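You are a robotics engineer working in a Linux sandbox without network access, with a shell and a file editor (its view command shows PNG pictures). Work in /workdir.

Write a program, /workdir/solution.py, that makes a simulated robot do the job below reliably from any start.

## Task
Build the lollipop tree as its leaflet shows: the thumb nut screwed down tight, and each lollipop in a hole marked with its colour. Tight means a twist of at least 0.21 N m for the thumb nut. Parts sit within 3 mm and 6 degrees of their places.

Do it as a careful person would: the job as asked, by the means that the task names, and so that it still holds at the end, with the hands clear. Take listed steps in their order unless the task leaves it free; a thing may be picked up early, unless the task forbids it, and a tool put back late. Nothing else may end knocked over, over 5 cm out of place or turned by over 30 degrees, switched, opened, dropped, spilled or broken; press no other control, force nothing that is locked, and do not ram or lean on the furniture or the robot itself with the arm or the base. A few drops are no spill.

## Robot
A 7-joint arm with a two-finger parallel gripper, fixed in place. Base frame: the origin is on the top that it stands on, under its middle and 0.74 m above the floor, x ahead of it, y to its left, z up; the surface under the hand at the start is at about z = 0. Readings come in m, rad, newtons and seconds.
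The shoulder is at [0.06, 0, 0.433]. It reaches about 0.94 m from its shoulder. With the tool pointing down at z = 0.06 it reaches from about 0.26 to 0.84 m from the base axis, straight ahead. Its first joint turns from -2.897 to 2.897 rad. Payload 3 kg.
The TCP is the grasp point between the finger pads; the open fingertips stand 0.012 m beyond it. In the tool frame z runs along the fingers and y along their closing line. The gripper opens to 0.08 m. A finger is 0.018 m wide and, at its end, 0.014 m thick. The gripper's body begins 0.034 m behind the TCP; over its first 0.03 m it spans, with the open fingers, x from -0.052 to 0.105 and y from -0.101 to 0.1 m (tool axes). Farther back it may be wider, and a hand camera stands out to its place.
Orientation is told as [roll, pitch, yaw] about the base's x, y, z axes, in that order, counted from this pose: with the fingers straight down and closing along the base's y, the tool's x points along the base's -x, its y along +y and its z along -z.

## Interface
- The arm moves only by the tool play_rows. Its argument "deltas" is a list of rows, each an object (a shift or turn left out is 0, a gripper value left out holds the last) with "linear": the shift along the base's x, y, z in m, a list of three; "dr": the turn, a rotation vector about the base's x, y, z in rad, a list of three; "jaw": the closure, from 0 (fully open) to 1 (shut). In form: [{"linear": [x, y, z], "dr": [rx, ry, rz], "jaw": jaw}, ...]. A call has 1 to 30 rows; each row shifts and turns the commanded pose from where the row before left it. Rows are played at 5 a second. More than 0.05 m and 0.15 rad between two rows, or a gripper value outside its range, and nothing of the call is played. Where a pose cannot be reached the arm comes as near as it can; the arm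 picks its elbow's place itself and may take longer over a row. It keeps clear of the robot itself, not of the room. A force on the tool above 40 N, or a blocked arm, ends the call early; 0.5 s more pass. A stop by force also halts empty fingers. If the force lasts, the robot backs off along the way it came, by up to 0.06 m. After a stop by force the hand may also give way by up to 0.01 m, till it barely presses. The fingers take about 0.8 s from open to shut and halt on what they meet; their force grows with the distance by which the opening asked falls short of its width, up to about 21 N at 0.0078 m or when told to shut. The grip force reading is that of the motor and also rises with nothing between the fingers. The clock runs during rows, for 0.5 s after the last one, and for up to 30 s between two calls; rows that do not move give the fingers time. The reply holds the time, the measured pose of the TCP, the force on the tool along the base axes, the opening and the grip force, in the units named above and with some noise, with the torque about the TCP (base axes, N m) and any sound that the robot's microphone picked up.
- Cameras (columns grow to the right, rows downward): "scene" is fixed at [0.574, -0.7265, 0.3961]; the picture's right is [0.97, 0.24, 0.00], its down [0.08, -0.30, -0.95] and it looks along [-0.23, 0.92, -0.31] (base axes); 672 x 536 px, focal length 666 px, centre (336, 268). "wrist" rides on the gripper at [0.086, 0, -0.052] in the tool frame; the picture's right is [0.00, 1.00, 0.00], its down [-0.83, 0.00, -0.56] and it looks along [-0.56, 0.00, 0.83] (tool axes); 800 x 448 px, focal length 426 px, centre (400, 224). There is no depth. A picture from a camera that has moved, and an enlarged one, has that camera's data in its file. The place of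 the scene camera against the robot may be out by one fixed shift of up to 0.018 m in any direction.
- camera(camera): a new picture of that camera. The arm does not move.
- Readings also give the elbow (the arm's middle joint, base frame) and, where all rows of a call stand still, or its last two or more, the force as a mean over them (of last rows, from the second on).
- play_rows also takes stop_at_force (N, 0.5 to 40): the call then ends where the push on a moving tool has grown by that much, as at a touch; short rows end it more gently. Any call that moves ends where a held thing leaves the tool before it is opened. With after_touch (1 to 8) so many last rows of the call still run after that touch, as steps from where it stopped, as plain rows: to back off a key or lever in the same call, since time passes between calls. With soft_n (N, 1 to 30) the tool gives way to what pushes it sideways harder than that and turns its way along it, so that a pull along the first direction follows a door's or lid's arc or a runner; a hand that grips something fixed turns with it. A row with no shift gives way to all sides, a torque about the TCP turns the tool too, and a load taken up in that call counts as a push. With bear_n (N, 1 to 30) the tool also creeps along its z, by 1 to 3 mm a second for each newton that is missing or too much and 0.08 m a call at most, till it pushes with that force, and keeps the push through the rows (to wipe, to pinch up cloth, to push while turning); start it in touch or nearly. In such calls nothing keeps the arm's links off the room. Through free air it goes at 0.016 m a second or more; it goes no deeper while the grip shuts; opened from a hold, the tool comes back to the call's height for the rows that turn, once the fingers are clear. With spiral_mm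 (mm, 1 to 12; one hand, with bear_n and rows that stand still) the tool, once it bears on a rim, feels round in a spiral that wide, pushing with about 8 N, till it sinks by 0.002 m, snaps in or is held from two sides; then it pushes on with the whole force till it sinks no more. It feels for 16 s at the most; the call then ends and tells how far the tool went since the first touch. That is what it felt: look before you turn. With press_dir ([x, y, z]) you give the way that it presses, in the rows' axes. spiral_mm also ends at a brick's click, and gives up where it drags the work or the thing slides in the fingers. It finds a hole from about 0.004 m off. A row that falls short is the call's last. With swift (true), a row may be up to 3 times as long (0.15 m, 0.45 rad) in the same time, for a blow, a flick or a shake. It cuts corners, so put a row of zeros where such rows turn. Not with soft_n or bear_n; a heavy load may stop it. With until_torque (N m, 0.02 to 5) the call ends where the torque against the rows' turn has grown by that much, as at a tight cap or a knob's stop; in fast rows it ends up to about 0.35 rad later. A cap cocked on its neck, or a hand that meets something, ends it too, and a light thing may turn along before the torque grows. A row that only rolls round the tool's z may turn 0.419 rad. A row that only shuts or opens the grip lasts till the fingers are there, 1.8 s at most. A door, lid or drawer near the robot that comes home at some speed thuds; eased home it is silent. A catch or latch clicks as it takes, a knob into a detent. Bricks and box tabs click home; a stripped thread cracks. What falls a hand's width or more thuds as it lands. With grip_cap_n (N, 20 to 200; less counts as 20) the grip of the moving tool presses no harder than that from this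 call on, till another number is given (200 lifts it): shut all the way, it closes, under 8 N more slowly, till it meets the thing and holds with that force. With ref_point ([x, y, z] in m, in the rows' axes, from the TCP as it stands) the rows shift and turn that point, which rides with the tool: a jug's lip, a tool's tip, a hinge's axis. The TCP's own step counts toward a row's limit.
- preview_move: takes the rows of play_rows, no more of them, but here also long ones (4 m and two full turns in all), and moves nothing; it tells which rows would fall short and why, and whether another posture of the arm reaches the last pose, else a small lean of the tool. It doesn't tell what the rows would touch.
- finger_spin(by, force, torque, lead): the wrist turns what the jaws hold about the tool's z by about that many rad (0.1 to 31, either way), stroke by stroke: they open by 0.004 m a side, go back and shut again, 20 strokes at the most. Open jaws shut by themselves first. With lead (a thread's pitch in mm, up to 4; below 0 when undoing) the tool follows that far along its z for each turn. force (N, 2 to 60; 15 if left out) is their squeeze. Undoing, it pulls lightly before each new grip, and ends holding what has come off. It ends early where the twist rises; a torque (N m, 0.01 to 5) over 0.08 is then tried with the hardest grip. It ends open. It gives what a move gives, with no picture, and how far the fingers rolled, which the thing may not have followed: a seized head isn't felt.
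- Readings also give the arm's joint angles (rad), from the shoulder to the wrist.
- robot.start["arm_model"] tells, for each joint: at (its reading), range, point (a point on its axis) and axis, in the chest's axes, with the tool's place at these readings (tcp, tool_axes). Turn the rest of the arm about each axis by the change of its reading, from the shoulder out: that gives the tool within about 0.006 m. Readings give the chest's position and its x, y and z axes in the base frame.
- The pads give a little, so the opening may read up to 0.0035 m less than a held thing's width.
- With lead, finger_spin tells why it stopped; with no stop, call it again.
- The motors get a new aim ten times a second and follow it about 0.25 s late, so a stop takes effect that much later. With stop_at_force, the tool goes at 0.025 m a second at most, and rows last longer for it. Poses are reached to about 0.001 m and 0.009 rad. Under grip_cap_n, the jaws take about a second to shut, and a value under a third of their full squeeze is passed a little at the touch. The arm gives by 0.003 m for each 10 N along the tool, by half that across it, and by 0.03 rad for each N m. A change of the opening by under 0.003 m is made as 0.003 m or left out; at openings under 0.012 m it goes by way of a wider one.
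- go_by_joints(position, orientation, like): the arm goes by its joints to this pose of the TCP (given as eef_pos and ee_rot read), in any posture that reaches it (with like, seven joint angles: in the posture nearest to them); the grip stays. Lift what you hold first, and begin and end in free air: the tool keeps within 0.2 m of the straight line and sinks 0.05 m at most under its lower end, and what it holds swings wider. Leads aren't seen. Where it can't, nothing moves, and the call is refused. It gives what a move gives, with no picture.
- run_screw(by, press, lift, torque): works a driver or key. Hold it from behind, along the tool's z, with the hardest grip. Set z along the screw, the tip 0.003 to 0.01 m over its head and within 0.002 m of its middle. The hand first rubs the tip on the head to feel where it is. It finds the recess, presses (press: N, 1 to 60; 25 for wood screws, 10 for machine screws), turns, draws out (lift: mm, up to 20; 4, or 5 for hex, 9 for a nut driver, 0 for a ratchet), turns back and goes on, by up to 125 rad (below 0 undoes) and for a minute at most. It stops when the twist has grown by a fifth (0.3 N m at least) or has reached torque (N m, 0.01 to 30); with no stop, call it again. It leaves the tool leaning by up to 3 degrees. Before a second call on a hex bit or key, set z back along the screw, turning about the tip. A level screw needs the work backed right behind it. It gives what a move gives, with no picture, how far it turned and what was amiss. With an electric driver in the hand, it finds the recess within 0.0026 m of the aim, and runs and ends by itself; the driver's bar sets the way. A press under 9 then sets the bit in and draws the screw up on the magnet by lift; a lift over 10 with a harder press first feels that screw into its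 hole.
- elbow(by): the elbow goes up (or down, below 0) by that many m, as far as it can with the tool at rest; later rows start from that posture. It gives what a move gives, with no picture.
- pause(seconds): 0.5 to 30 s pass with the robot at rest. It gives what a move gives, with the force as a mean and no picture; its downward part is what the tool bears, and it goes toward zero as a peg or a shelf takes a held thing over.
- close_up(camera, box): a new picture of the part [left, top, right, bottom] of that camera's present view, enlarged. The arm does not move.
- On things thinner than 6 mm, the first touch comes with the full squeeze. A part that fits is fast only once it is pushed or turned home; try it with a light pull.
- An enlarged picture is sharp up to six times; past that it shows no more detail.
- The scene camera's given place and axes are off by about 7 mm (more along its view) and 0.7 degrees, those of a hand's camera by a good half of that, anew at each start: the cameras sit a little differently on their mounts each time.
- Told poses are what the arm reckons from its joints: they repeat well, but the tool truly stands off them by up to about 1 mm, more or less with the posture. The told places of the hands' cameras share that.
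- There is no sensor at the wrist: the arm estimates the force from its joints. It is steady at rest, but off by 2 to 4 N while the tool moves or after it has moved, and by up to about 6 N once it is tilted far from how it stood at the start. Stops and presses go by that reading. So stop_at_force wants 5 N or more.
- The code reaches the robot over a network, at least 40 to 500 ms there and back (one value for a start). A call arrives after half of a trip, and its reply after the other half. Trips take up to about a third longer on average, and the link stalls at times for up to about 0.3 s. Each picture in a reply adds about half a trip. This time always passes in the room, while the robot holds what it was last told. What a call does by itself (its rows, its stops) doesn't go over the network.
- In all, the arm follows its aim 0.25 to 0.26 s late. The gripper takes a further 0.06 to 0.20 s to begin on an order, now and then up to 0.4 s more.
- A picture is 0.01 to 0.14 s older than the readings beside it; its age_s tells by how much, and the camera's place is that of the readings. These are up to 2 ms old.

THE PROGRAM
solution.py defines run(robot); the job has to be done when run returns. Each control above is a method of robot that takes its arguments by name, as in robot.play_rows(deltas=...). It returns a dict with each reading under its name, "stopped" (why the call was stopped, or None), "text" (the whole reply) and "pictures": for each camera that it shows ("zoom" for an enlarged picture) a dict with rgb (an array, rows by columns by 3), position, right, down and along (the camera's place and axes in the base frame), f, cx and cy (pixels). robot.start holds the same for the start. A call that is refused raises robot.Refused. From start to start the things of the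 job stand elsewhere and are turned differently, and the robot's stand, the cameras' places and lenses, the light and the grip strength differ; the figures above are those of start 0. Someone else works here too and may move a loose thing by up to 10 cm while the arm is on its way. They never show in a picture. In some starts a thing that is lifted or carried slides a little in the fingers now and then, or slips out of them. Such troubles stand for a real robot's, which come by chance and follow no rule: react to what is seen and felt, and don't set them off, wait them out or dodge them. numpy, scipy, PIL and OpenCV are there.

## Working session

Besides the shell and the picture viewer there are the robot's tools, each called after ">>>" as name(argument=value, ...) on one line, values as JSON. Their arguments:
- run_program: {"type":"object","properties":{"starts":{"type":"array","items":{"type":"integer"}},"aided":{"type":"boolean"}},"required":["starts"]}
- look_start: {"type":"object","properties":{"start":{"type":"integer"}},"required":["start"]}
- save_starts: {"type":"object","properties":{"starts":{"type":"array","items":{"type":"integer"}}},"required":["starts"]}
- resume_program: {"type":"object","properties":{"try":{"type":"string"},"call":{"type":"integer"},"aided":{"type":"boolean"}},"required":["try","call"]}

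Start 0 reads:
clock: 0.0
eef_pos: [0.331, 0.3046, 0.2883]
ee_rot: [0.0, 0.0, 0.0]
ft_force: [0.0, 0.0, 0.0]
moment: [0.0, 0.0, 0.0]
finger_gap: 0.08
grip_force: 0.1
joint angles: [0.813, -0.169, 0.033, 2.684, 0.009, 0.627, 0.838]
elbow: [0.0768, 0.022, 0.7582]
chest position: [0.0, -0.0001, 0.4331]
chest axes: [[1.0, 0.0, 0.0], [0.0, 1.0, 0.0], [0.0, 0.0, 1.0]]
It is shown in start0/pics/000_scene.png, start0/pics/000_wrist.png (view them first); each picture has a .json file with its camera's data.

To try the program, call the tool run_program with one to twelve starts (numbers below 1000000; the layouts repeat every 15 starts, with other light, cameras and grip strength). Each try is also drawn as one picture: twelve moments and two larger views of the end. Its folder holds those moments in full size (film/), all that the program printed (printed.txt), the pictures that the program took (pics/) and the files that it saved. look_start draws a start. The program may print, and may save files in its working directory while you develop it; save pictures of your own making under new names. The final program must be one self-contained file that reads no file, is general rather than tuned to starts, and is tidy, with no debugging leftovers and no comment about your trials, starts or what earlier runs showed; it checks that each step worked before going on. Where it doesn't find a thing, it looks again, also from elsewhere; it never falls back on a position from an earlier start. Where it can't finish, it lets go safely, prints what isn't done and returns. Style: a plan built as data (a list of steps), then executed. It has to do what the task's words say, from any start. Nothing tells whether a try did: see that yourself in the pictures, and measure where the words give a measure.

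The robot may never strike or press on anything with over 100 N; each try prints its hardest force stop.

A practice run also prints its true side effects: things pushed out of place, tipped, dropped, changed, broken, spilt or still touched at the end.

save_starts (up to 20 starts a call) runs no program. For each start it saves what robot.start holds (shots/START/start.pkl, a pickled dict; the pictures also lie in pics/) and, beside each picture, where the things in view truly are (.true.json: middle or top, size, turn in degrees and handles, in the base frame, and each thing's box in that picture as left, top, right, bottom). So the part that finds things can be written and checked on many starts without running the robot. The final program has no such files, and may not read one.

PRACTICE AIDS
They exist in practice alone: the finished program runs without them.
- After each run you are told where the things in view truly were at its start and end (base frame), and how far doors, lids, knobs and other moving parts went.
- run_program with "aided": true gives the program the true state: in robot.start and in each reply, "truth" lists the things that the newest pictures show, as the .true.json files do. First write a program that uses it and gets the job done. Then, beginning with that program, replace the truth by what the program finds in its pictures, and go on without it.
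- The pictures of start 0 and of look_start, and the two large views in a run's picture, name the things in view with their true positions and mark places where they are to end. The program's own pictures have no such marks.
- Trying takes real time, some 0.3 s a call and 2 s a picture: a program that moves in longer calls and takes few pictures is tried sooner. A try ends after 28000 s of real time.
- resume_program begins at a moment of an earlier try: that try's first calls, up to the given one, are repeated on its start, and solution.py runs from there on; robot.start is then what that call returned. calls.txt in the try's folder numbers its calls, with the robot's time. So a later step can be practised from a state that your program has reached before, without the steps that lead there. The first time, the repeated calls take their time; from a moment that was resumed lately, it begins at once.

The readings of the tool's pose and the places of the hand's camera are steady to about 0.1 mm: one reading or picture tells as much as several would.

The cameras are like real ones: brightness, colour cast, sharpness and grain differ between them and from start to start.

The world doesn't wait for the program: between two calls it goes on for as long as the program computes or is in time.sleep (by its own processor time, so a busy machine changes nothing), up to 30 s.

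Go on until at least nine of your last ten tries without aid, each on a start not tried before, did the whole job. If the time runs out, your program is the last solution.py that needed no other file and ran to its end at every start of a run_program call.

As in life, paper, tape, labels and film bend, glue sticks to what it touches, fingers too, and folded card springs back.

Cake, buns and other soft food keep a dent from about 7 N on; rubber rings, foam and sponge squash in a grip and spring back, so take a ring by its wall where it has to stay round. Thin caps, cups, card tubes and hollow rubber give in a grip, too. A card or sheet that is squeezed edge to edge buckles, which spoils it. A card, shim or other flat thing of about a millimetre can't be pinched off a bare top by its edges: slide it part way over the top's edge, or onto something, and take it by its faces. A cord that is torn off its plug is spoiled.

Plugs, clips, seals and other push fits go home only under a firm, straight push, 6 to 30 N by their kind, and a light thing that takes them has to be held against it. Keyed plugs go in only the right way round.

```bash
cd /workdir; ls -laR . | head -50; cat start0/pics/*.json; nproc; python3 -V
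```

```text
.:
total 16
drwxr-xr-x  4 agent agent 4096 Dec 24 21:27 .
drwxr-xr-x 22 root  root  4096 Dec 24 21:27 ..
drwxr-xr-x  2 agent agent 4096 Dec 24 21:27 pics
drwxr-xr-x  3 agent agent 4096 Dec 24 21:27 start0

./pics:
total 8
drwxr-xr-x 2 agent agent 4096 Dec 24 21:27 .
drwxr-xr-x 4 agent agent 4096 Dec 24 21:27 ..

./start0:
total 12
drwxr-xr-x 3 agent agent 4096 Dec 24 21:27 .
drwxr-xr-x 4 agent agent 4096 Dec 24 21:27 ..
drwxr-xr-x 2 agent agent 4096 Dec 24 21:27 pics

./start0/pics:
total 976
drwxr-xr-x 2 agent agent   4096 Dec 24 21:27 .
drwxr-xr-x 3 agent agent   4096 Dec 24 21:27 ..
-rw-r--r-- 1 agent agent    197 Jan  1  1970 000_scene.json
-rw-r--r-- 1 agent agent 466361 Jan  1  1970 000_scene.png
-rw-r--r-- 1 agent agent    195 Jan  1  1970 000_wrist.json
-rw-r--r-- 1 agent agent 515592 Jan  1  1970 000_wrist.png
{"position": [0.574, -0.7265, 0.3961], "right": [0.9696, 0.2447, 0.0], "down": [0.0767, -0.3041, -0.9496], "along": [-0.2324, 0.9207, -0.3136], "f": 666.5, "cx": 336.0, "cy": 268.0, "age_s": 0.102}{"position": [0.2447, 0.304, 0.3393], "right": [0.0004, 1.0, -0.0006], "down": [0.8276, 0.0001, 0.5613], "along": [0.5613, -0.0008, -0.8276], "f": 426.5, "cx": 400.0, "cy": 224.0, "age_s": 0.122}2
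Python 3.13.15
```

View /workdir/start0/pics/000_scene.png

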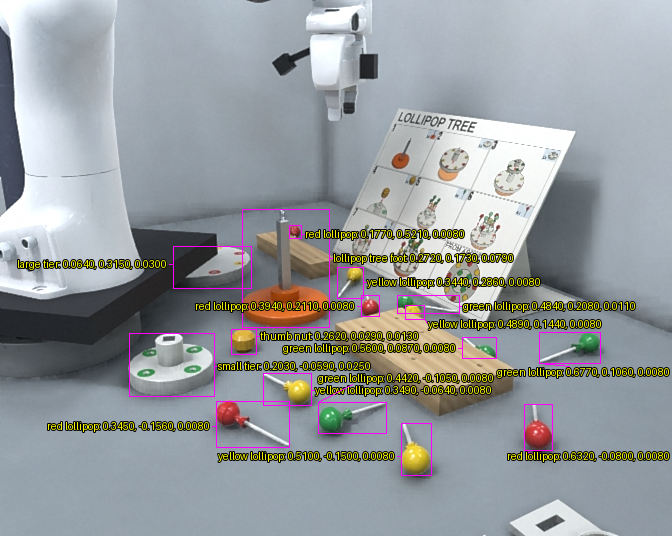

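View /workdir/start0/pics/000_wrist.png

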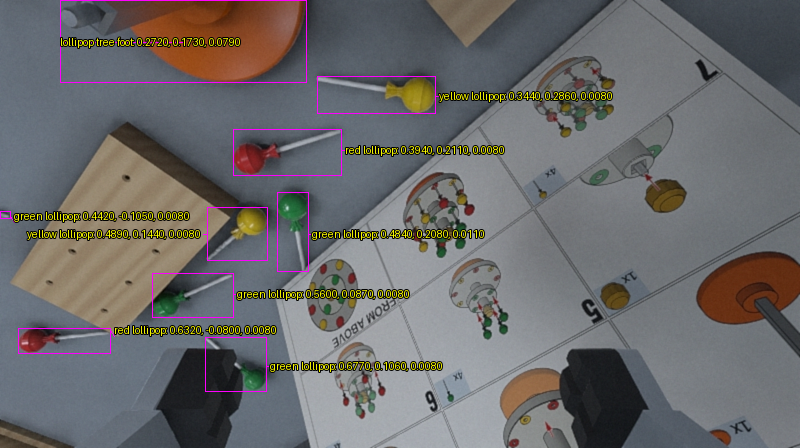

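>>> save_starts(starts=[0,1,2,3,4,5,6,7,8,9,10,11,12,13,14])

```text
shots/0: start.pkl, pics/000_scene.true.json, pics/000_wrist.true.json
shots/1: start.pkl, pics/000_scene.true.json, pics/000_wrist.true.json
shots/2: start.pkl, pics/000_scene.true.json, pics/000_wrist.true.json
shots/3: start.pkl, pics/000_scene.true.json, pics/000_wrist.true.json
shots/4: start.pkl, pics/000_scene.true.json, pics/000_wrist.true.json
shots/5: start.pkl, pics/000_scene.true.json, pics/000_wrist.true.json
shots/6: start.pkl, pics/000_scene.true.json, pics/000_wrist.true.json
shots/7: start.pkl, pics/000_scene.true.json, pics/000_wrist.true.json
shots/8: start.pkl, pics/000_scene.true.json, pics/000_wrist.true.json
shots/9: start.pkl, pics/000_scene.true.json, pics/000_wrist.true.json
shots/10: start.pkl, pics/000_scene.true.json, pics/000_wrist.true.json
shots/11: start.pkl, pics/000_scene.true.json, pics/000_wrist.true.json
shots/12: start.pkl, pics/000_scene.true.json, pics/000_wrist.true.json
shots/13: start.pkl, pics/000_scene.true.json, pics/000_wrist.true.json
shots/14: start.pkl, pics/000_scene.true.json, pics/000_wrist.true.json
```

>>> look_start(start=1)

```text
clock: 0.0
eef_pos: [0.4794, -0.0737, 0.3522]
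ee_rot: [0.0, 0.0, 0.0]
ft_force: [0.0, 0.0, 0.0]
moment: [0.0, 0.0, 0.0]
finger_gap: 0.08
grip_force: 0.0
joint angles: [-0.052, -0.257, -0.122, 2.573, -0.042, 0.824, -0.141]
elbow: [0.058, -0.0101, 0.7591]
chest position: [0.0, -0.0, 0.4329]
chest axes: [[1.0, 0.0004, 0.0], [-0.0004, 1.0, 0.0], [0.0, 0.0, 1.0]]
pictures: runs/002_start1/pics/000_scene.png, runs/002_start1/pics/000_wrist.png
```

```bash
cd /workdir; ls -R shots/0 runs; cat shots/0/pics/*.true.json; python3 -c "
import pickle
s=pickle.load(open('shots/0/start.pkl','rb'))
for k,v in s.items():
    if k=='pictures':
        for c,p in v.items(): print(c,{a:(b.shape if a=='rgb' else b) for a,b in p.items()})
    else: print(k,repr(v))
"; pip list 2>/dev/null; free -g
```

```text
runs:
002_start1

runs/002_start1:
pics

runs/002_start1/pics:
000_scene.json
000_scene.png
000_wrist.json
000_wrist.png

shots/0:
pics
start.pkl

shots/0/pics:
000_scene.json
000_scene.png
000_scene.true.json
000_wrist.json
000_wrist.png
000_wrist.true.json
{"time_s": 0.0, "things": [{"name": "lollipop tree foot", "centre": [0.272, 0.173, 0.079], "size": [0.132, 0.132, 0.158], "yaw": -45.0, "tilt": 0, "foot_top_z": [0.0, 0.158], "box": [242, 209, 329, 327]}, {"name": "large tier", "centre": [0.064, 0.315, 0.03], "size": [0.18, 0.18, 0.06], "yaw": -45.0, "tilt": 0, "foot_top_z": [0.0, 0.06], "box": [173, 246, 251, 288]}, {"name": "small tier", "centre": [0.203, -0.059, 0.025], "size": [0.1, 0.1, 0.05], "yaw": -157.0, "tilt": 0, "foot_top_z": [0.0, 0.05], "box": [129, 333, 214, 396]}, {"name": "red lollipop", "centre": [0.632, -0.08, 0.008], "size": [0.027, 0.027, 0.094], "yaw": 28.0, "tilt": 82, "foot_top_z": [-0.014, 0.031], "box": [524, 404, 552, 450]}, {"name": "yellow lollipop", "centre": [0.344, 0.286, 0.008], "size": [0.027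, 0.027, 0.094], "yaw": -159.0, "tilt": 82, "foot_top_z": [-0.014, 0.031], "box": [337, 267, 363, 298]}, {"name": "red lollipop", "centre": [0.345, -0.156, 0.008], "size": [0.027, 0.027, 0.094], "yaw": -81.0, "tilt": 82, "foot_top_z": [-0.014, 0.031], "box": [216, 401, 289, 447]}, {"name": "yellow lollipop", "centre": [0.51, -0.15, 0.008], "size": [0.027, 0.027, 0.094], "yaw": 44.0, "tilt": 82, "foot_top_z": [-0.014, 0.031], "box": [401, 423, 431, 475]}, {"name": "red lollipop", "centre": [0.394, 0.211, 0.008], "size": [0.027, 0.027, 0.094], "yaw": 43.0, "tilt": 82, "foot_top_z": [-0.014, 0.031], "box": [361, 295, 379, 316]}, {"name": "yellow lollipop", "centre": [0.489, 0.144, 0.008], "size": [0.027, 0.027, 0.094], "yaw": 15.0, "tilt": 82, "foot_top_z": [-0.014, 0.031], "box": [405, 305, 424, 319]}, {"name": "red lollipop", "centre": [0.177, 0.521, 0.008], "size": [0.027, 0.027, 0.094], "yaw": -8.0, "tilt": 82, "foot_top_z": [-0.014, 0.031], "box": [289, 225, 301, 238]}, {"name": "yellow lollipop", "centre": [0.349, -0.064, 0.008], "size": [0.027, 0.027, 0.094], "yaw": 78.0, "tilt": 82, "foot_top_z": [-0.014, 0.031], "box": [263, 373, 311, 405]}, {"name": "green lollipop", "centre": [0.677, 0.106, 0.008], "size": [0.027, 0.027, 0.094], "yaw": -80.0, "tilt": 82, "foot_top_z": [-0.014, 0.031], "box": [539, 332, 600, 363]}, {"name": "green lollipop", "centre": [0.442, -0.105, 0.008], "size": [0.027, 0.027, 0.094], "yaw": -7.0, "tilt": 82, "foot_top_z": [-0.014, 0.031], "box": [318, 402, 386, 433]}, {"name": "green lollipop", "centre": [0.56, 0.087, 0.008], "size": [0.027, 0.027, 0.094], "yaw": 175.0, "tilt": 82, "foot_top_z": [-0.014, 0.031], "box": [462, 337, 496, 358]}, {"name": "green lollipop", "centre": [0.484, 0.208, 0.011], "size": [0.027, 0.027, 0.094], "yaw": -75.0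, "tilt": 86, "foot_top_z": [-0.009, 0.03], "box": [397, 295, 459, 313]}, {"name": "thumb nut", "centre": [0.262, 0.029, 0.013], "size": [0.032, 0.032, 0.026], "yaw": 29.0, "tilt": 0, "foot_top_z": [0.0, 0.026], "box": [231, 329, 256, 354]}]}{"time_s": 0.0, "things": [{"name": "lollipop tree foot", "centre": [0.272, 0.173, 0.079], "size": [0.132, 0.132, 0.158], "yaw": -45.0, "tilt": 0, "foot_top_z": [0.0, 0.158], "box": [60, 0, 306, 82]}, {"name": "large tier", "centre": [0.064, 0.315, 0.03], "size": [0.18, 0.18, 0.06], "yaw": -45.0, "tilt": 0, "foot_top_z": [0.0, 0.06]}, {"name": "small tier", "centre": [0.203, -0.059, 0.025], "size": [0.1, 0.1, 0.05], "yaw": -157.0, "tilt": 0, "foot_top_z": [0.0, 0.05]}, {"name": "red lollipop", "centre": [0.632, -0.08, 0.008], "size": [0.027, 0.027, 0.094], "yaw": 28.0, "tilt": 82, "foot_top_z": [-0.014, 0.031], "box": [18, 328, 110, 353]}, {"name": "yellow lollipop", "centre": [0.344, 0.286, 0.008], "size": [0.027, 0.027, 0.094], "yaw": -159.0, "tilt": 82, "foot_top_z": [-0.014, 0.031], "box": [317, 76, 435, 113]}, {"name": "red lollipop", "centre": [0.345, -0.156, 0.008], "size": [0.027, 0.027, 0.094], "yaw": -81.0, "tilt": 82, "foot_top_z": [-0.014, 0.031]}, {"name": "yellow lollipop", "centre": [0.51, -0.15, 0.008], "size": [0.027, 0.027, 0.094], "yaw": 44.0, "tilt": 82, "foot_top_z": [-0.014, 0.031]}, {"name": "red lollipop", "centre": [0.394, 0.211, 0.008], "size": [0.027, 0.027, 0.094], "yaw": 43.0, "tilt": 82, "foot_top_z": [-0.014, 0.031], "box": [233, 129, 341, 175]}, {"name": "yellow lollipop", "centre": [0.489, 0.144, 0.008], "size": [0.027, 0.027, 0.094], "yaw": 15.0, "tilt": 82, "foot_top_z": [-0.014, 0.031], "box": [207, 207, 267, 260]}, {"name": "red lollipop", "centre": [0.177, 0.521, 0.008], "size": [0.027, 0.027, 0.094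], "yaw": -8.0, "tilt": 82, "foot_top_z": [-0.014, 0.031]}, {"name": "yellow lollipop", "centre": [0.349, -0.064, 0.008], "size": [0.027, 0.027, 0.094], "yaw": 78.0, "tilt": 82, "foot_top_z": [-0.014, 0.031]}, {"name": "green lollipop", "centre": [0.677, 0.106, 0.008], "size": [0.027, 0.027, 0.094], "yaw": -80.0, "tilt": 82, "foot_top_z": [-0.014, 0.031], "box": [205, 337, 266, 391]}, {"name": "green lollipop", "centre": [0.442, -0.105, 0.008], "size": [0.027, 0.027, 0.094], "yaw": -7.0, "tilt": 82, "foot_top_z": [-0.014, 0.031], "box": [0, 211, 10, 218]}, {"name": "green lollipop", "centre": [0.56, 0.087, 0.008], "size": [0.027, 0.027, 0.094], "yaw": 175.0, "tilt": 82, "foot_top_z": [-0.014, 0.031], "box": [152, 273, 233, 317]}, {"name": "green lollipop", "centre": [0.484, 0.208, 0.011], "size": [0.027, 0.027, 0.094], "yaw": -75.0, "tilt": 86, "foot_top_z": [-0.009, 0.03], "box": [277, 192, 308, 271]}, {"name": "thumb nut", "centre": [0.262, 0.029, 0.013], "size": [0.032, 0.032, 0.026], "yaw": 29.0, "tilt": 0, "foot_top_z": [0.0, 0.026]}]}stopped None
text 'clock: 0.0\neef_pos: [0.331, 0.3046, 0.2883]\nee_rot: [0.0, 0.0, 0.0]\nft_force: [0.0, 0.0, 0.0]\nmoment: [0.0, 0.0, 0.0]\nfinger_gap: 0.08\ngrip_force: 0.1\njoint angles: [0.813, -0.169, 0.033, 2.684, 0.009, 0.627, 0.838]\nelbow: [0.0768, 0.022, 0.7582]\nchest position: [0.0, -0.0001, 0.4331]\nchest axes: [[1.0, 0.0, 0.0], [0.0, 1.0, 0.0], [0.0, 0.0, 1.0]]'
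clock 0.0
eef_pos [0.331, 0.3046, 0.2883]
ee_rot [0.0, 0.0, 0.0]
ft_force [0.0, 0.0, 0.0]
moment [0.0, 0.0, 0.0]
finger_gap 0.08
grip_force 0.1
joint angles [0.813, -0.169, 0.033, 2.684, 0.009, 0.627, 0.838]
elbow [0.0768, 0.022, 0.7582]
chest position [0.0, -0.0001, 0.4331]
chest axes [[1.0, 0.0, 0.0], [0.0, 1.0, 0.0], [0.0, 0.0, 1.0]]
scene {'position': array([ 0.574 , -0.7265,  0.3961]), 'right': array([0.9696, 0.2447, 0.    ]), 'down': array([ 0.0767, -0.3041, -0.9496]), 'along': array([-0.2324,  0.9207, -0.3136]), 'f': 666.5, 'cx': 336.0, 'cy': 268.0, 'age_s': 0.102, 'rgb': (536, 672, 3)}
wrist {'position': array([0.2447, 0.304 , 0.3393]), 'right': array([ 4.e-04,  1.e+00, -6.e-04]), 'down': array([8.276e-01, 1.000e-04, 5.613e-01]), 'along': array([ 5.613e-01, -8.000e-04, -8.276e-01]), 'f': 426.5, 'cx': 400.0, 'cy': 224.0, 'age_s': 0.122, 'rgb': (448, 800, 3)}
arm_model {'at': [0.81263, -0.1693, 0.03281, 2.68501, 0.0096, 0.6264, 0.83758], 'range': [[-2.86234, 2.86234], [-1.72788, 1.72788], [-2.86234, 2.86234], [0.10472, 3.03687], [-2.86234, 2.86234], [-0.57596, 3.12414], [-3.64774, 2.07694]], 'point': [[0.06, 0.0, 0.0], [0.06, 0.0, 0.0], [0.0234, -0.0387, 0.3115], [0.0773, 0.0222, 0.3254], [0.2721, 0.2395, 0.0625], [0.2721, 0.2395, 0.0625], [0.3309, 0.3048, -0.0446]], 'axis': [[0.0, 0.0, 1.0], [-0.7261, 0.6876, 0.0], [-0.1158, -0.1223, 0.9857], [-0.7479, 0.6638, -0.0055], [0.3921, 0.4351, -0.8105], [-0.7428, 0.6696, 0.0001], [-0.0005, -0.0004, -1.0]], 'slides': [False, False, False, False, False, False, False], 'tcp': [0.3309, 0.3047, -0.1446], 'tool_axes': [[-1.0, 0.0003, 0.0005], [0.0003, 1.0, -0.0004], [-0.0005, -0.0004, -1.0]]}
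               total        used        free      shared  buff/cache   available
Mem:               3           0           3           0           0           3
Swap:              0           0           0
```

View /workdir/runs/002_start1/pics/000_scene.png

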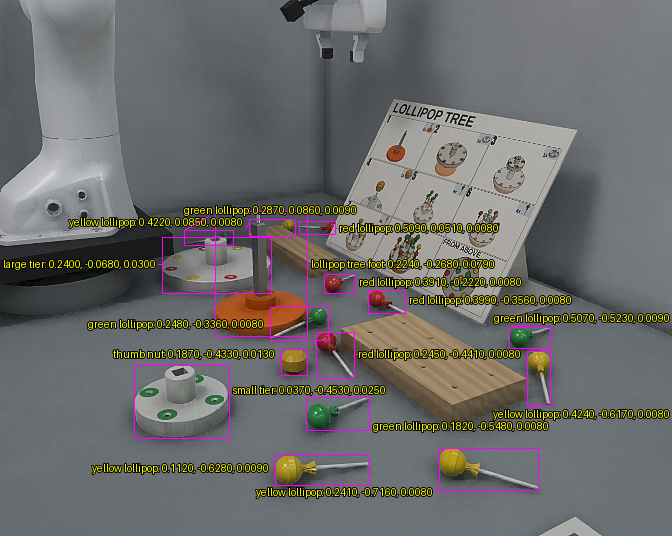

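View /workdir/runs/002_start1/pics/000_wrist.png

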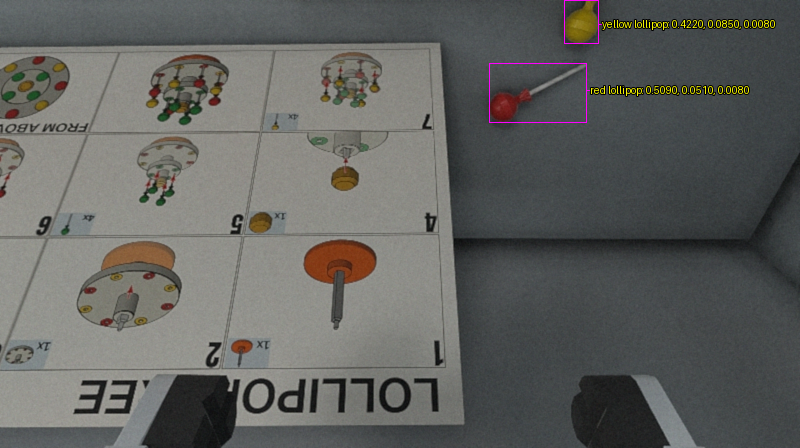

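View /workdir/dev/m_scene0.png

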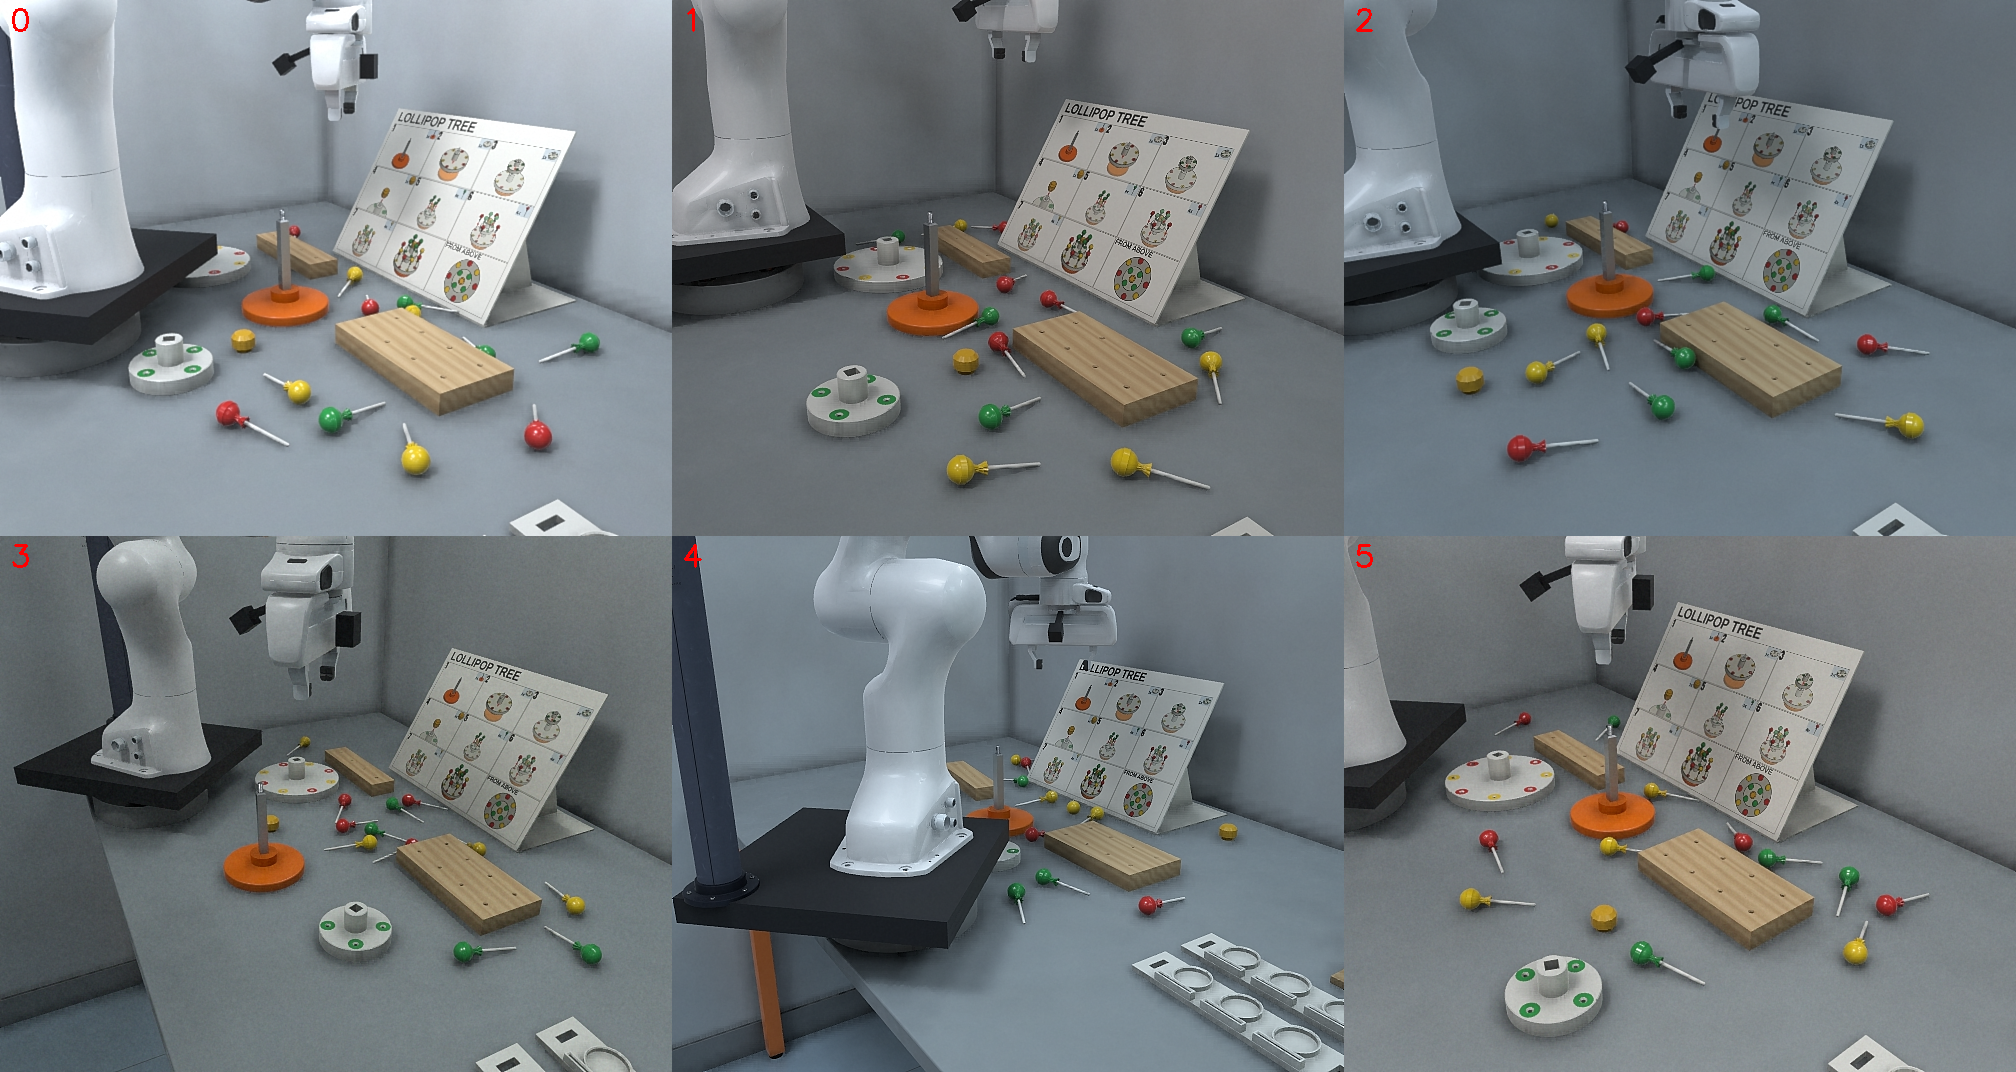

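View /workdir/dev/m_scene1.png

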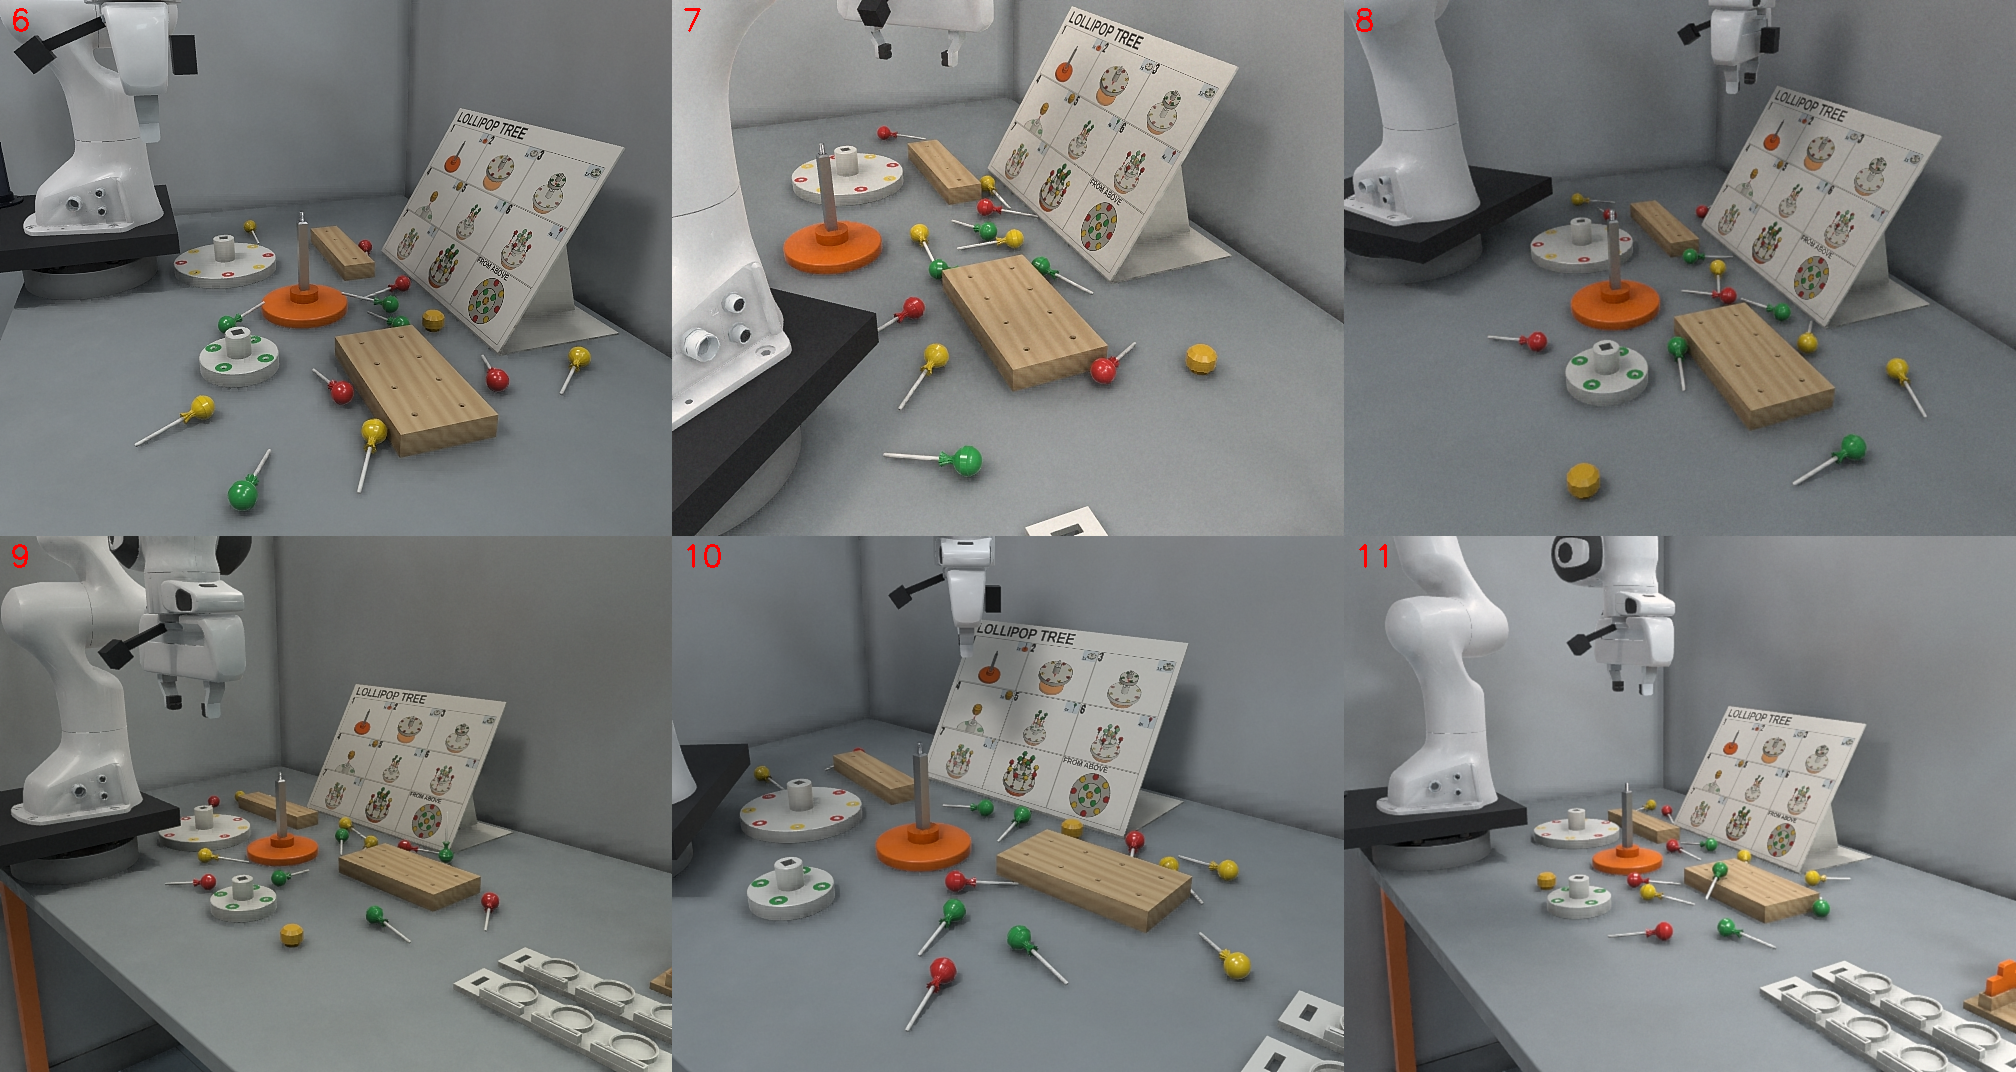

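View /workdir/dev/m_scene2.png

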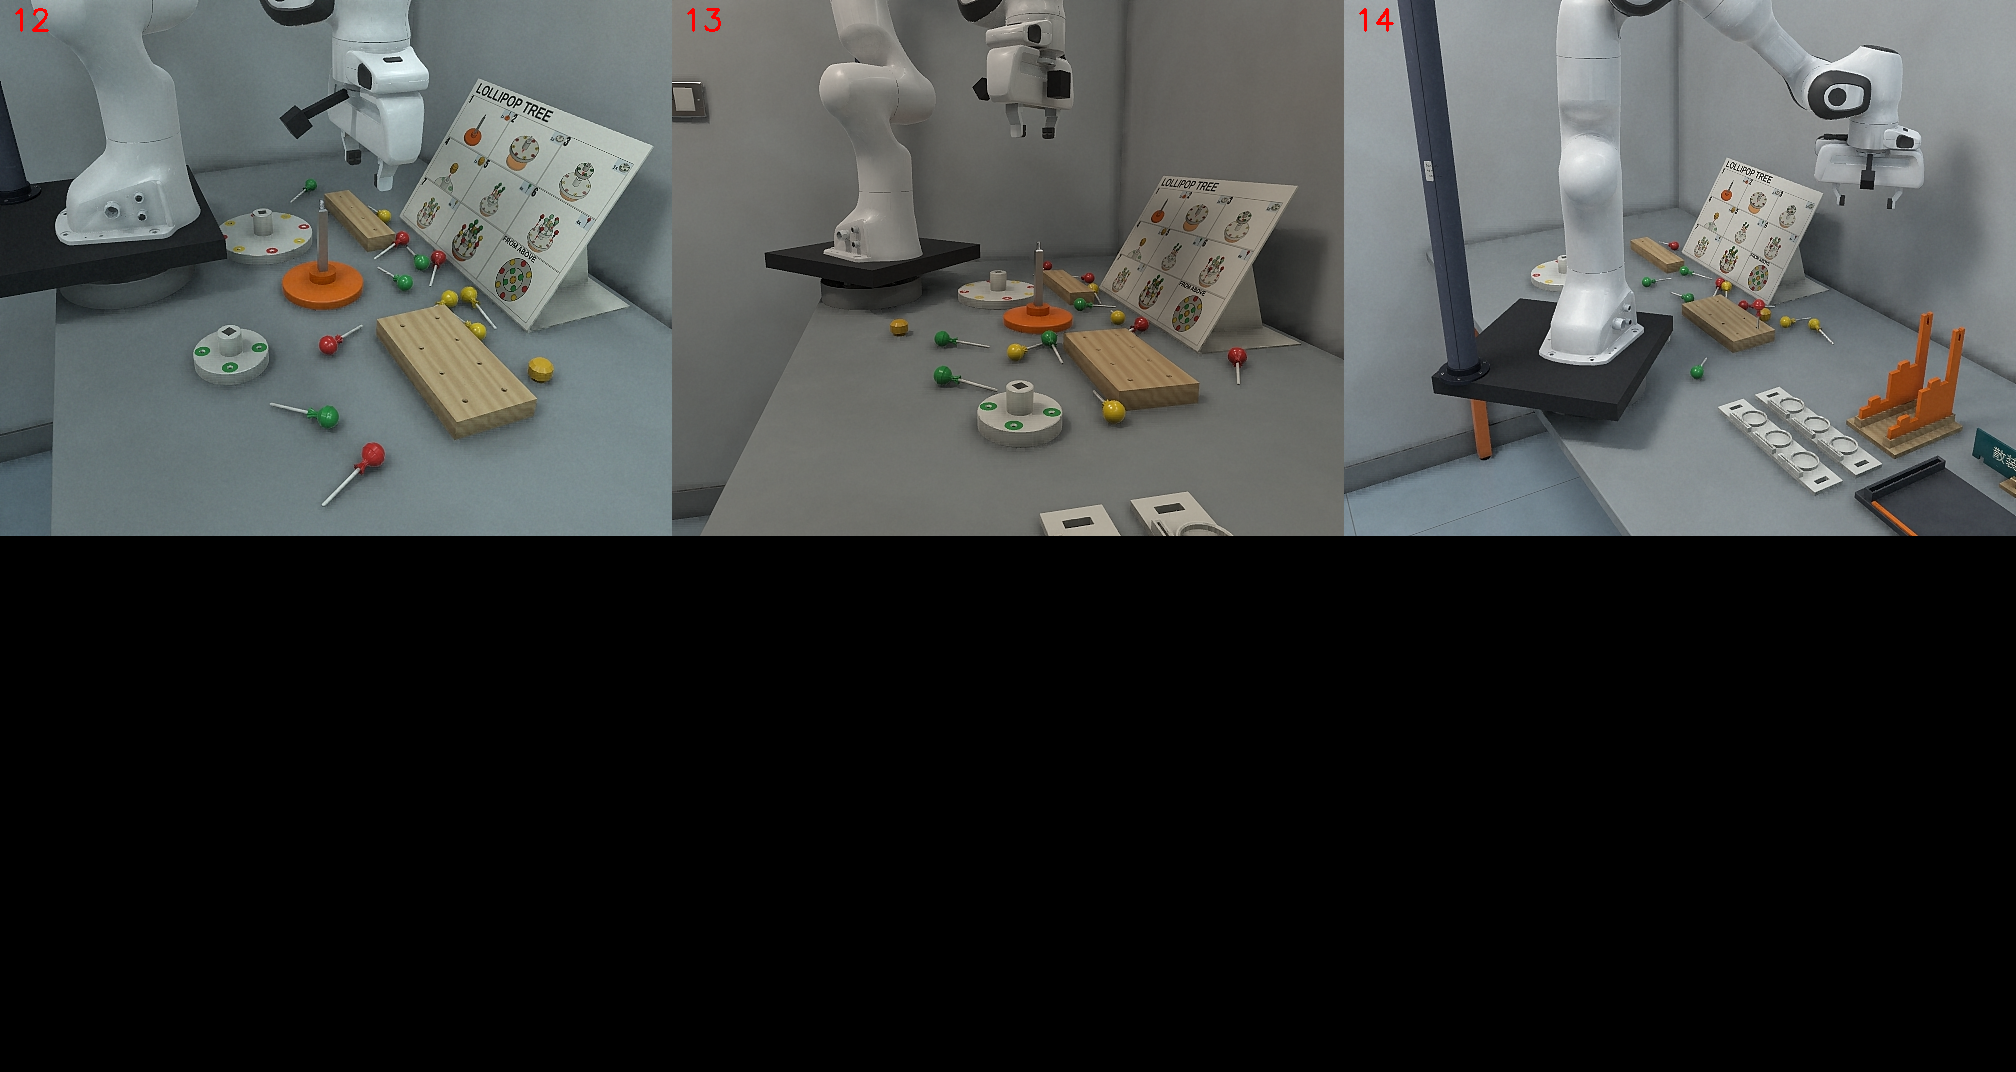

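```bash
cd /workdir; cat > dev/maps.py <<'E'
import pickle,numpy as np,cv2,json
tiles=[]
for s in range(15):
    th={}
    L=[]
    for c in ['scene','wrist']:
        for t in json.load(open(f'shots/{s}/pics/000_{c}.true.json'))['things']:
            k=(t['name'],tuple(t['centre']))
            if k not in th: th[k]=t
    im=np.full((500,400,3),255,np.uint8)
    P=lambda x,y:(int(100+x*300),int(220-y*300))
    cv2.circle(im,P(0.06,0),int(.26*300),(200,200,200));cv2.circle(im,P(0.06,0),int(.78*300),(200,200,200));cv2.circle(im,P(0,0),3,(0,0,0),-1)
    print('start',s,len(th))
    for t in th.values():
        x,y,z=t['centre'];n=t['name']
        r=np.hypot(x-.06,y)
        if 'lollipop' in n and 'foot' not in n:
            col={'r':(0,0,255),'y':(0,200,220),'g':(0,160,0)}[n[0]]
            a=np.radians(t['yaw']-90)
            d=np.array([np.cos(a),np.sin(a)])
            cv2.line(im,P(x-.047*d[0],y-.047*d[1]),P(x+.033*d[0],y+.033*d[1]),col,1)
            cv2.circle(im,P(x+.033*d[0],y+.033*d[1]),4,col,-1)
            if t['tilt']!=82 or z>0.009: print('   ',n,t['centre'],t['yaw'],t['tilt'])
        else:
            cv2.circle(im,P(x,y),int(t['size'][0]*150),(0,120,255) if 'foot' in n else (80,80,80),1)
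            print('   ',n,t['centre'],t['yaw'],t['tilt'],'r=%.3f az=%.0f'%(r,np.degrees(np.arctan2(y,x-.06))))
    rs=sorted(round(float(np.hypot(t['centre'][0]-.06,t['centre'][1])),2) for t in th.values() if 'lollipop' in t['name'] and 'foot' not in t['name'])
    print('    r',rs)
    cv2.putText(im,str(s),(10,30),0,1,(0,0,255),2);cv2.rectangle(im,(0,0),(399,499),(0,0,0))
    tiles.append(im)
cv2.imwrite('dev/maps.png',np.vstack([np.hstack(tiles[i*5:i*5+5]) for i in range(3)]))
E
python3 dev/maps.py
```

```text
start 0 16
    lollipop tree foot [0.272, 0.173, 0.079] -45.0 0 r=0.274 az=39
    large tier [0.064, 0.315, 0.03] -45.0 0 r=0.315 az=89
    small tier [0.203, -0.059, 0.025] -157.0 0 r=0.155 az=-22
    green lollipop [0.484, 0.208, 0.011] -75.0 86
    thumb nut [0.262, 0.029, 0.013] 29.0 0 r=0.204 az=8
    r [0.3, 0.32, 0.4, 0.4, 0.4, 0.45, 0.47, 0.47, 0.51, 0.53, 0.58, 0.63]
start 1 16
    lollipop tree foot [0.224, -0.268, 0.079] -80.0 0 r=0.314 az=-59
    large tier [0.24, -0.068, 0.03] -96.0 0 r=0.192 az=-21
    small tier [0.037, -0.453, 0.025] -178.0 0 r=0.454 az=-93
    thumb nut [0.187, -0.433, 0.013] 22.0 0 r=0.451 az=-74
    r [0.24, 0.37, 0.39, 0.4, 0.45, 0.48, 0.49, 0.56, 0.63, 0.69, 0.72, 0.74]
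start 2 16
    lollipop tree foot [0.282, -0.205, 0.079] -92.0 0 r=0.302 az=-43
    large tier [0.243, 0.0, 0.03] -86.0 0 r=0.183 az=0
    small tier [0.068, -0.19, 0.025] 150.0 0 r=0.190 az=-88
    thumb nut [0.022, -0.323, 0.013] 121.0 0 r=0.325 az=-97
    r [0.35, 0.36, 0.37, 0.39, 0.4, 0.42, 0.45, 0.49, 0.49, 0.58, 0.71, 0.72]
start 3 16
    lollipop tree foot [0.317, -0.159, 0.079] 35.0 0 r=0.302 az=-32
    large tier [0.244, 0.176, 0.03] -45.0 0 r=0.255 az=44
    small tier [0.506, -0.278, 0.025] -118.0 0 r=0.526 az=-32
    thumb nut [0.271, -0.028, 0.013] 75.0 0 r=0.213 az=-8
    r [0.32, 0.36, 0.38, 0.39, 0.43, 0.45, 0.46, 0.49, 0.56, 0.67, 0.73, 0.76]
start 4 16
    lollipop tree foot [0.385, -0.06, 0.079] -135.0 0 r=0.330 az=-10
    large tier [0.476, 0.154, 0.03] -144.0 0 r=0.444 az=20
    small tier [0.217, -0.083, 0.025] -134.0 0 r=0.178 az=-28
    thumb nut [0.391, -0.482, 0.013] -132.0 0 r=0.585 az=-56Traceback (most recent call last):
  File "/workdir/dev/maps.py", line 18, in <module>
    col={'r':(0,0,255),'y':(0,200,220),'g':(0,160,0)}[n[0]]
        ~~~~~~~~~~~~~~~~~~~~~~~~~~~~~~~~~~~~~~~~~~~~~^^^^^^
KeyError: 'l'
```

View /workdir/dev/maps.png

```text
The path /workdir/dev/maps.png does not exist. Please provide a valid path.
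```

```bash
cd /workdir; sed -i "s/if 'lollipop' in n and 'foot' not in n:/if n.endswith(' lollipop'):/; s/if 'lollipop' in t\['name'\] and 'foot' not in t\['name'\]/if t['name'].endswith(' lollipop')/" dev/maps.py; python3 dev/maps.py
```

```text
start 0 16
    lollipop tree foot [0.272, 0.173, 0.079] -45.0 0 r=0.274 az=39
    large tier [0.064, 0.315, 0.03] -45.0 0 r=0.315 az=89
    small tier [0.203, -0.059, 0.025] -157.0 0 r=0.155 az=-22
    green lollipop [0.484, 0.208, 0.011] -75.0 86
    thumb nut [0.262, 0.029, 0.013] 29.0 0 r=0.204 az=8
    r [0.3, 0.32, 0.4, 0.4, 0.4, 0.45, 0.47, 0.47, 0.51, 0.53, 0.58, 0.63]
start 1 16
    lollipop tree foot [0.224, -0.268, 0.079] -80.0 0 r=0.314 az=-59
    large tier [0.24, -0.068, 0.03] -96.0 0 r=0.192 az=-21
    small tier [0.037, -0.453, 0.025] -178.0 0 r=0.454 az=-93
    thumb nut [0.187, -0.433, 0.013] 22.0 0 r=0.451 az=-74
    r [0.24, 0.37, 0.39, 0.4, 0.45, 0.48, 0.49, 0.56, 0.63, 0.69, 0.72, 0.74]
start 2 16
    lollipop tree foot [0.282, -0.205, 0.079] -92.0 0 r=0.302 az=-43
    large tier [0.243, 0.0, 0.03] -86.0 0 r=0.183 az=0
    small tier [0.068, -0.19, 0.025] 150.0 0 r=0.190 az=-88
    thumb nut [0.022, -0.323, 0.013] 121.0 0 r=0.325 az=-97
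    r [0.35, 0.36, 0.37, 0.39, 0.4, 0.42, 0.45, 0.49, 0.49, 0.58, 0.71, 0.72]
start 3 16
    lollipop tree foot [0.317, -0.159, 0.079] 35.0 0 r=0.302 az=-32
    large tier [0.244, 0.176, 0.03] -45.0 0 r=0.255 az=44
    small tier [0.506, -0.278, 0.025] -118.0 0 r=0.526 az=-32
    thumb nut [0.271, -0.028, 0.013] 75.0 0 r=0.213 az=-8
    r [0.32, 0.36, 0.38, 0.39, 0.43, 0.45, 0.46, 0.49, 0.56, 0.67, 0.73, 0.76]
start 4 16
    lollipop tree foot [0.385, -0.06, 0.079] -135.0 0 r=0.330 az=-10
    large tier [0.476, 0.154, 0.03] -144.0 0 r=0.444 az=20
    small tier [0.217, -0.083, 0.025] -134.0 0 r=0.178 az=-28
    thumb nut [0.391, -0.482, 0.013] -132.0 0 r=0.585 az=-56
    lollipop tree leaflet [0.6, -0.275, 0.133] -135.0 0 r=0.606 az=-27
    long lollipop block [0.63, 0.063, 0.014] -144.0 0 r=0.573 az=6
    r [0.17, 0.23, 0.32, 0.37, 0.43, 0.48, 0.49, 0.6, 0.7, 0.77]
start 5 16
    lollipop tree foot [0.455, 0.004, 0.079] 127.0 0 r=0.395 az=1
    large tier [0.246, 0.094, 0.03] -33.0 0 r=0.208 az=27
    small tier [0.468, -0.397, 0.025] -68.0 0 r=0.569 az=-44
    thumb nut [0.495, -0.265, 0.013] 17.0 0 r=0.509 az=-31
    r [0.28, 0.38, 0.38, 0.45, 0.48, 0.49, 0.59, 0.62, 0.67, 0.75, 0.79, 0.83]
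start 6 16
    lollipop tree foot [0.318, -0.26, 0.079] -92.0 0 r=0.366 az=-45
    large tier [0.227, -0.049, 0.03] -95.0 0 r=0.174 az=-16
    small tier [0.196, -0.4, 0.025] 96.0 0 r=0.422 az=-71
    green lollipop [0.414, -0.288, 0.016] -40.0 93
    green lollipop [0.221, -0.281, 0.016] -148.0 93
    thumb nut [0.477, -0.38, 0.013] 53.0 0 r=0.564 az=-42
    r [0.27, 0.32, 0.43, 0.46, 0.47, 0.5, 0.51, 0.54, 0.63, 0.67, 0.67, 0.76]
start 7 16
    lollipop tree foot [0.395, 0.091, 0.079] 52.0 0 r=0.347 az=15
    large tier [0.609, 0.202, 0.03] -132.0 0 r=0.585 az=20
    thumb nut [0.317, -0.42, 0.013] 65.0 0 r=0.492 az=-59
    lollipop tree leaflet [0.671, -0.204, 0.133] -135.0 0 r=0.644 az=-18
    r [0.2, 0.21, 0.22, 0.36, 0.38, 0.41, 0.44, 0.44, 0.47, 0.54, 0.59, 0.81]
start 8 16
    lollipop tree foot [0.408, -0.03, 0.079] -49.0 0 r=0.349 az=-5
    large tier [0.257, 0.131, 0.03] -58.0 0 r=0.237 az=34
    small tier [0.483, -0.198, 0.025] 135.0 0 r=0.467 az=-25
    thumb nut [0.548, -0.367, 0.013] 77.0 0 r=0.611 az=-37
    r [0.32, 0.34, 0.37, 0.46, 0.47, 0.48, 0.52, 0.53, 0.56, 0.63, 0.74, 0.77]
start 9 16
    lollipop tree foot [0.303, -0.22, 0.079] 82.0 0 r=0.328 az=-42
    large tier [0.25, -0.03, 0.03] -91.0 0 r=0.192 az=-9
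    small tier [0.113, -0.38, 0.025] 77.0 0 r=0.384 az=-82
    green lollipop [0.492, -0.451, 0.047] -25.0 180
    thumb nut [0.098, -0.524, 0.013] -156.0 0 r=0.525 az=-86
    r [0.23, 0.25, 0.31, 0.38, 0.44, 0.44, 0.47, 0.48, 0.59, 0.61, 0.62, 0.72]
start 10 16
    lollipop tree foot [0.421, 0.016, 0.079] -48.0 0 r=0.361 az=3
    large tier [0.234, 0.145, 0.03] -40.0 0 r=0.226 az=40
    small tier [0.265, -0.109, 0.025] 34.0 0 r=0.232 az=-28
    thumb nut [0.636, 0.045, 0.013] 34.0 0 r=0.578 az=4
    r [0.32, 0.43, 0.45, 0.45, 0.45, 0.49, 0.5, 0.55, 0.65, 0.7, 0.73, 0.74]
start 11 16
    lollipop tree foot [0.289, -0.264, 0.079] -79.0 0 r=0.349 az=-49
    large tier [0.293, -0.036, 0.03] -80.0 0 r=0.236 az=-9
    small tier [0.114, -0.422, 0.025] -131.0 0 r=0.425 az=-83
    green lollipop [0.317, -0.504, 0.031] -70.0 71
    thumb nut [0.108, -0.307, 0.013] -142.0 0 r=0.311 az=-81
    r [0.44, 0.45, 0.47, 0.48, 0.49, 0.51, 0.57, 0.57, 0.59, 0.7, 0.72, 0.73]
start 12 16
    lollipop tree foot [0.292, -0.161, 0.079] -95.0 0 r=0.282 az=-35
    large tier [0.247, 0.035, 0.03] -94.0 0 r=0.190 az=11
    small tier [0.112, -0.295, 0.025] 31.0 0 r=0.300 az=-80
    thumb nut [0.482, -0.472, 0.013] -169.0 0 r=0.633 az=-48
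    r [0.37, 0.39, 0.39, 0.4, 0.44, 0.44, 0.44, 0.46, 0.46, 0.51, 0.53, 0.56]
start 13 16
    lollipop tree foot [0.414, 0.032, 0.079] -45.0 0 r=0.355 az=5
    large tier [0.251, 0.139, 0.03] -43.0 0 r=0.236 az=36
    small tier [0.585, -0.312, 0.025] 66.0 0 r=0.611 az=-31
    thumb nut [0.237, -0.157, 0.013] -157.0 0 r=0.237 az=-42
    r [0.34, 0.43, 0.44, 0.45, 0.45, 0.46, 0.48, 0.49, 0.49, 0.53, 0.63, 0.72]
start 14 16
    large tier [0.498, 0.265, 0.03] -145.0 0 r=0.512 az=31
    red lollipop [0.278, -0.288, 0.052] -17.0 0
    thumb nut [0.384, -0.286, 0.013] 123.0 0 r=0.432 az=-41
    stepped side panel [0.035, -0.573, 0.104] -135.0 0 r=0.574 az=-92
    stepped side panel [-0.014, -0.622, 0.104] -135.0 0 r=0.626 az=-97
    side panel rest [0.01, -0.598, 0.013] -135.0 0 r=0.600 az=-95
    r [0.21, 0.36, 0.39, 0.46, 0.46, 0.46, 0.47, 0.48, 0.5, 0.54, 0.74]
```

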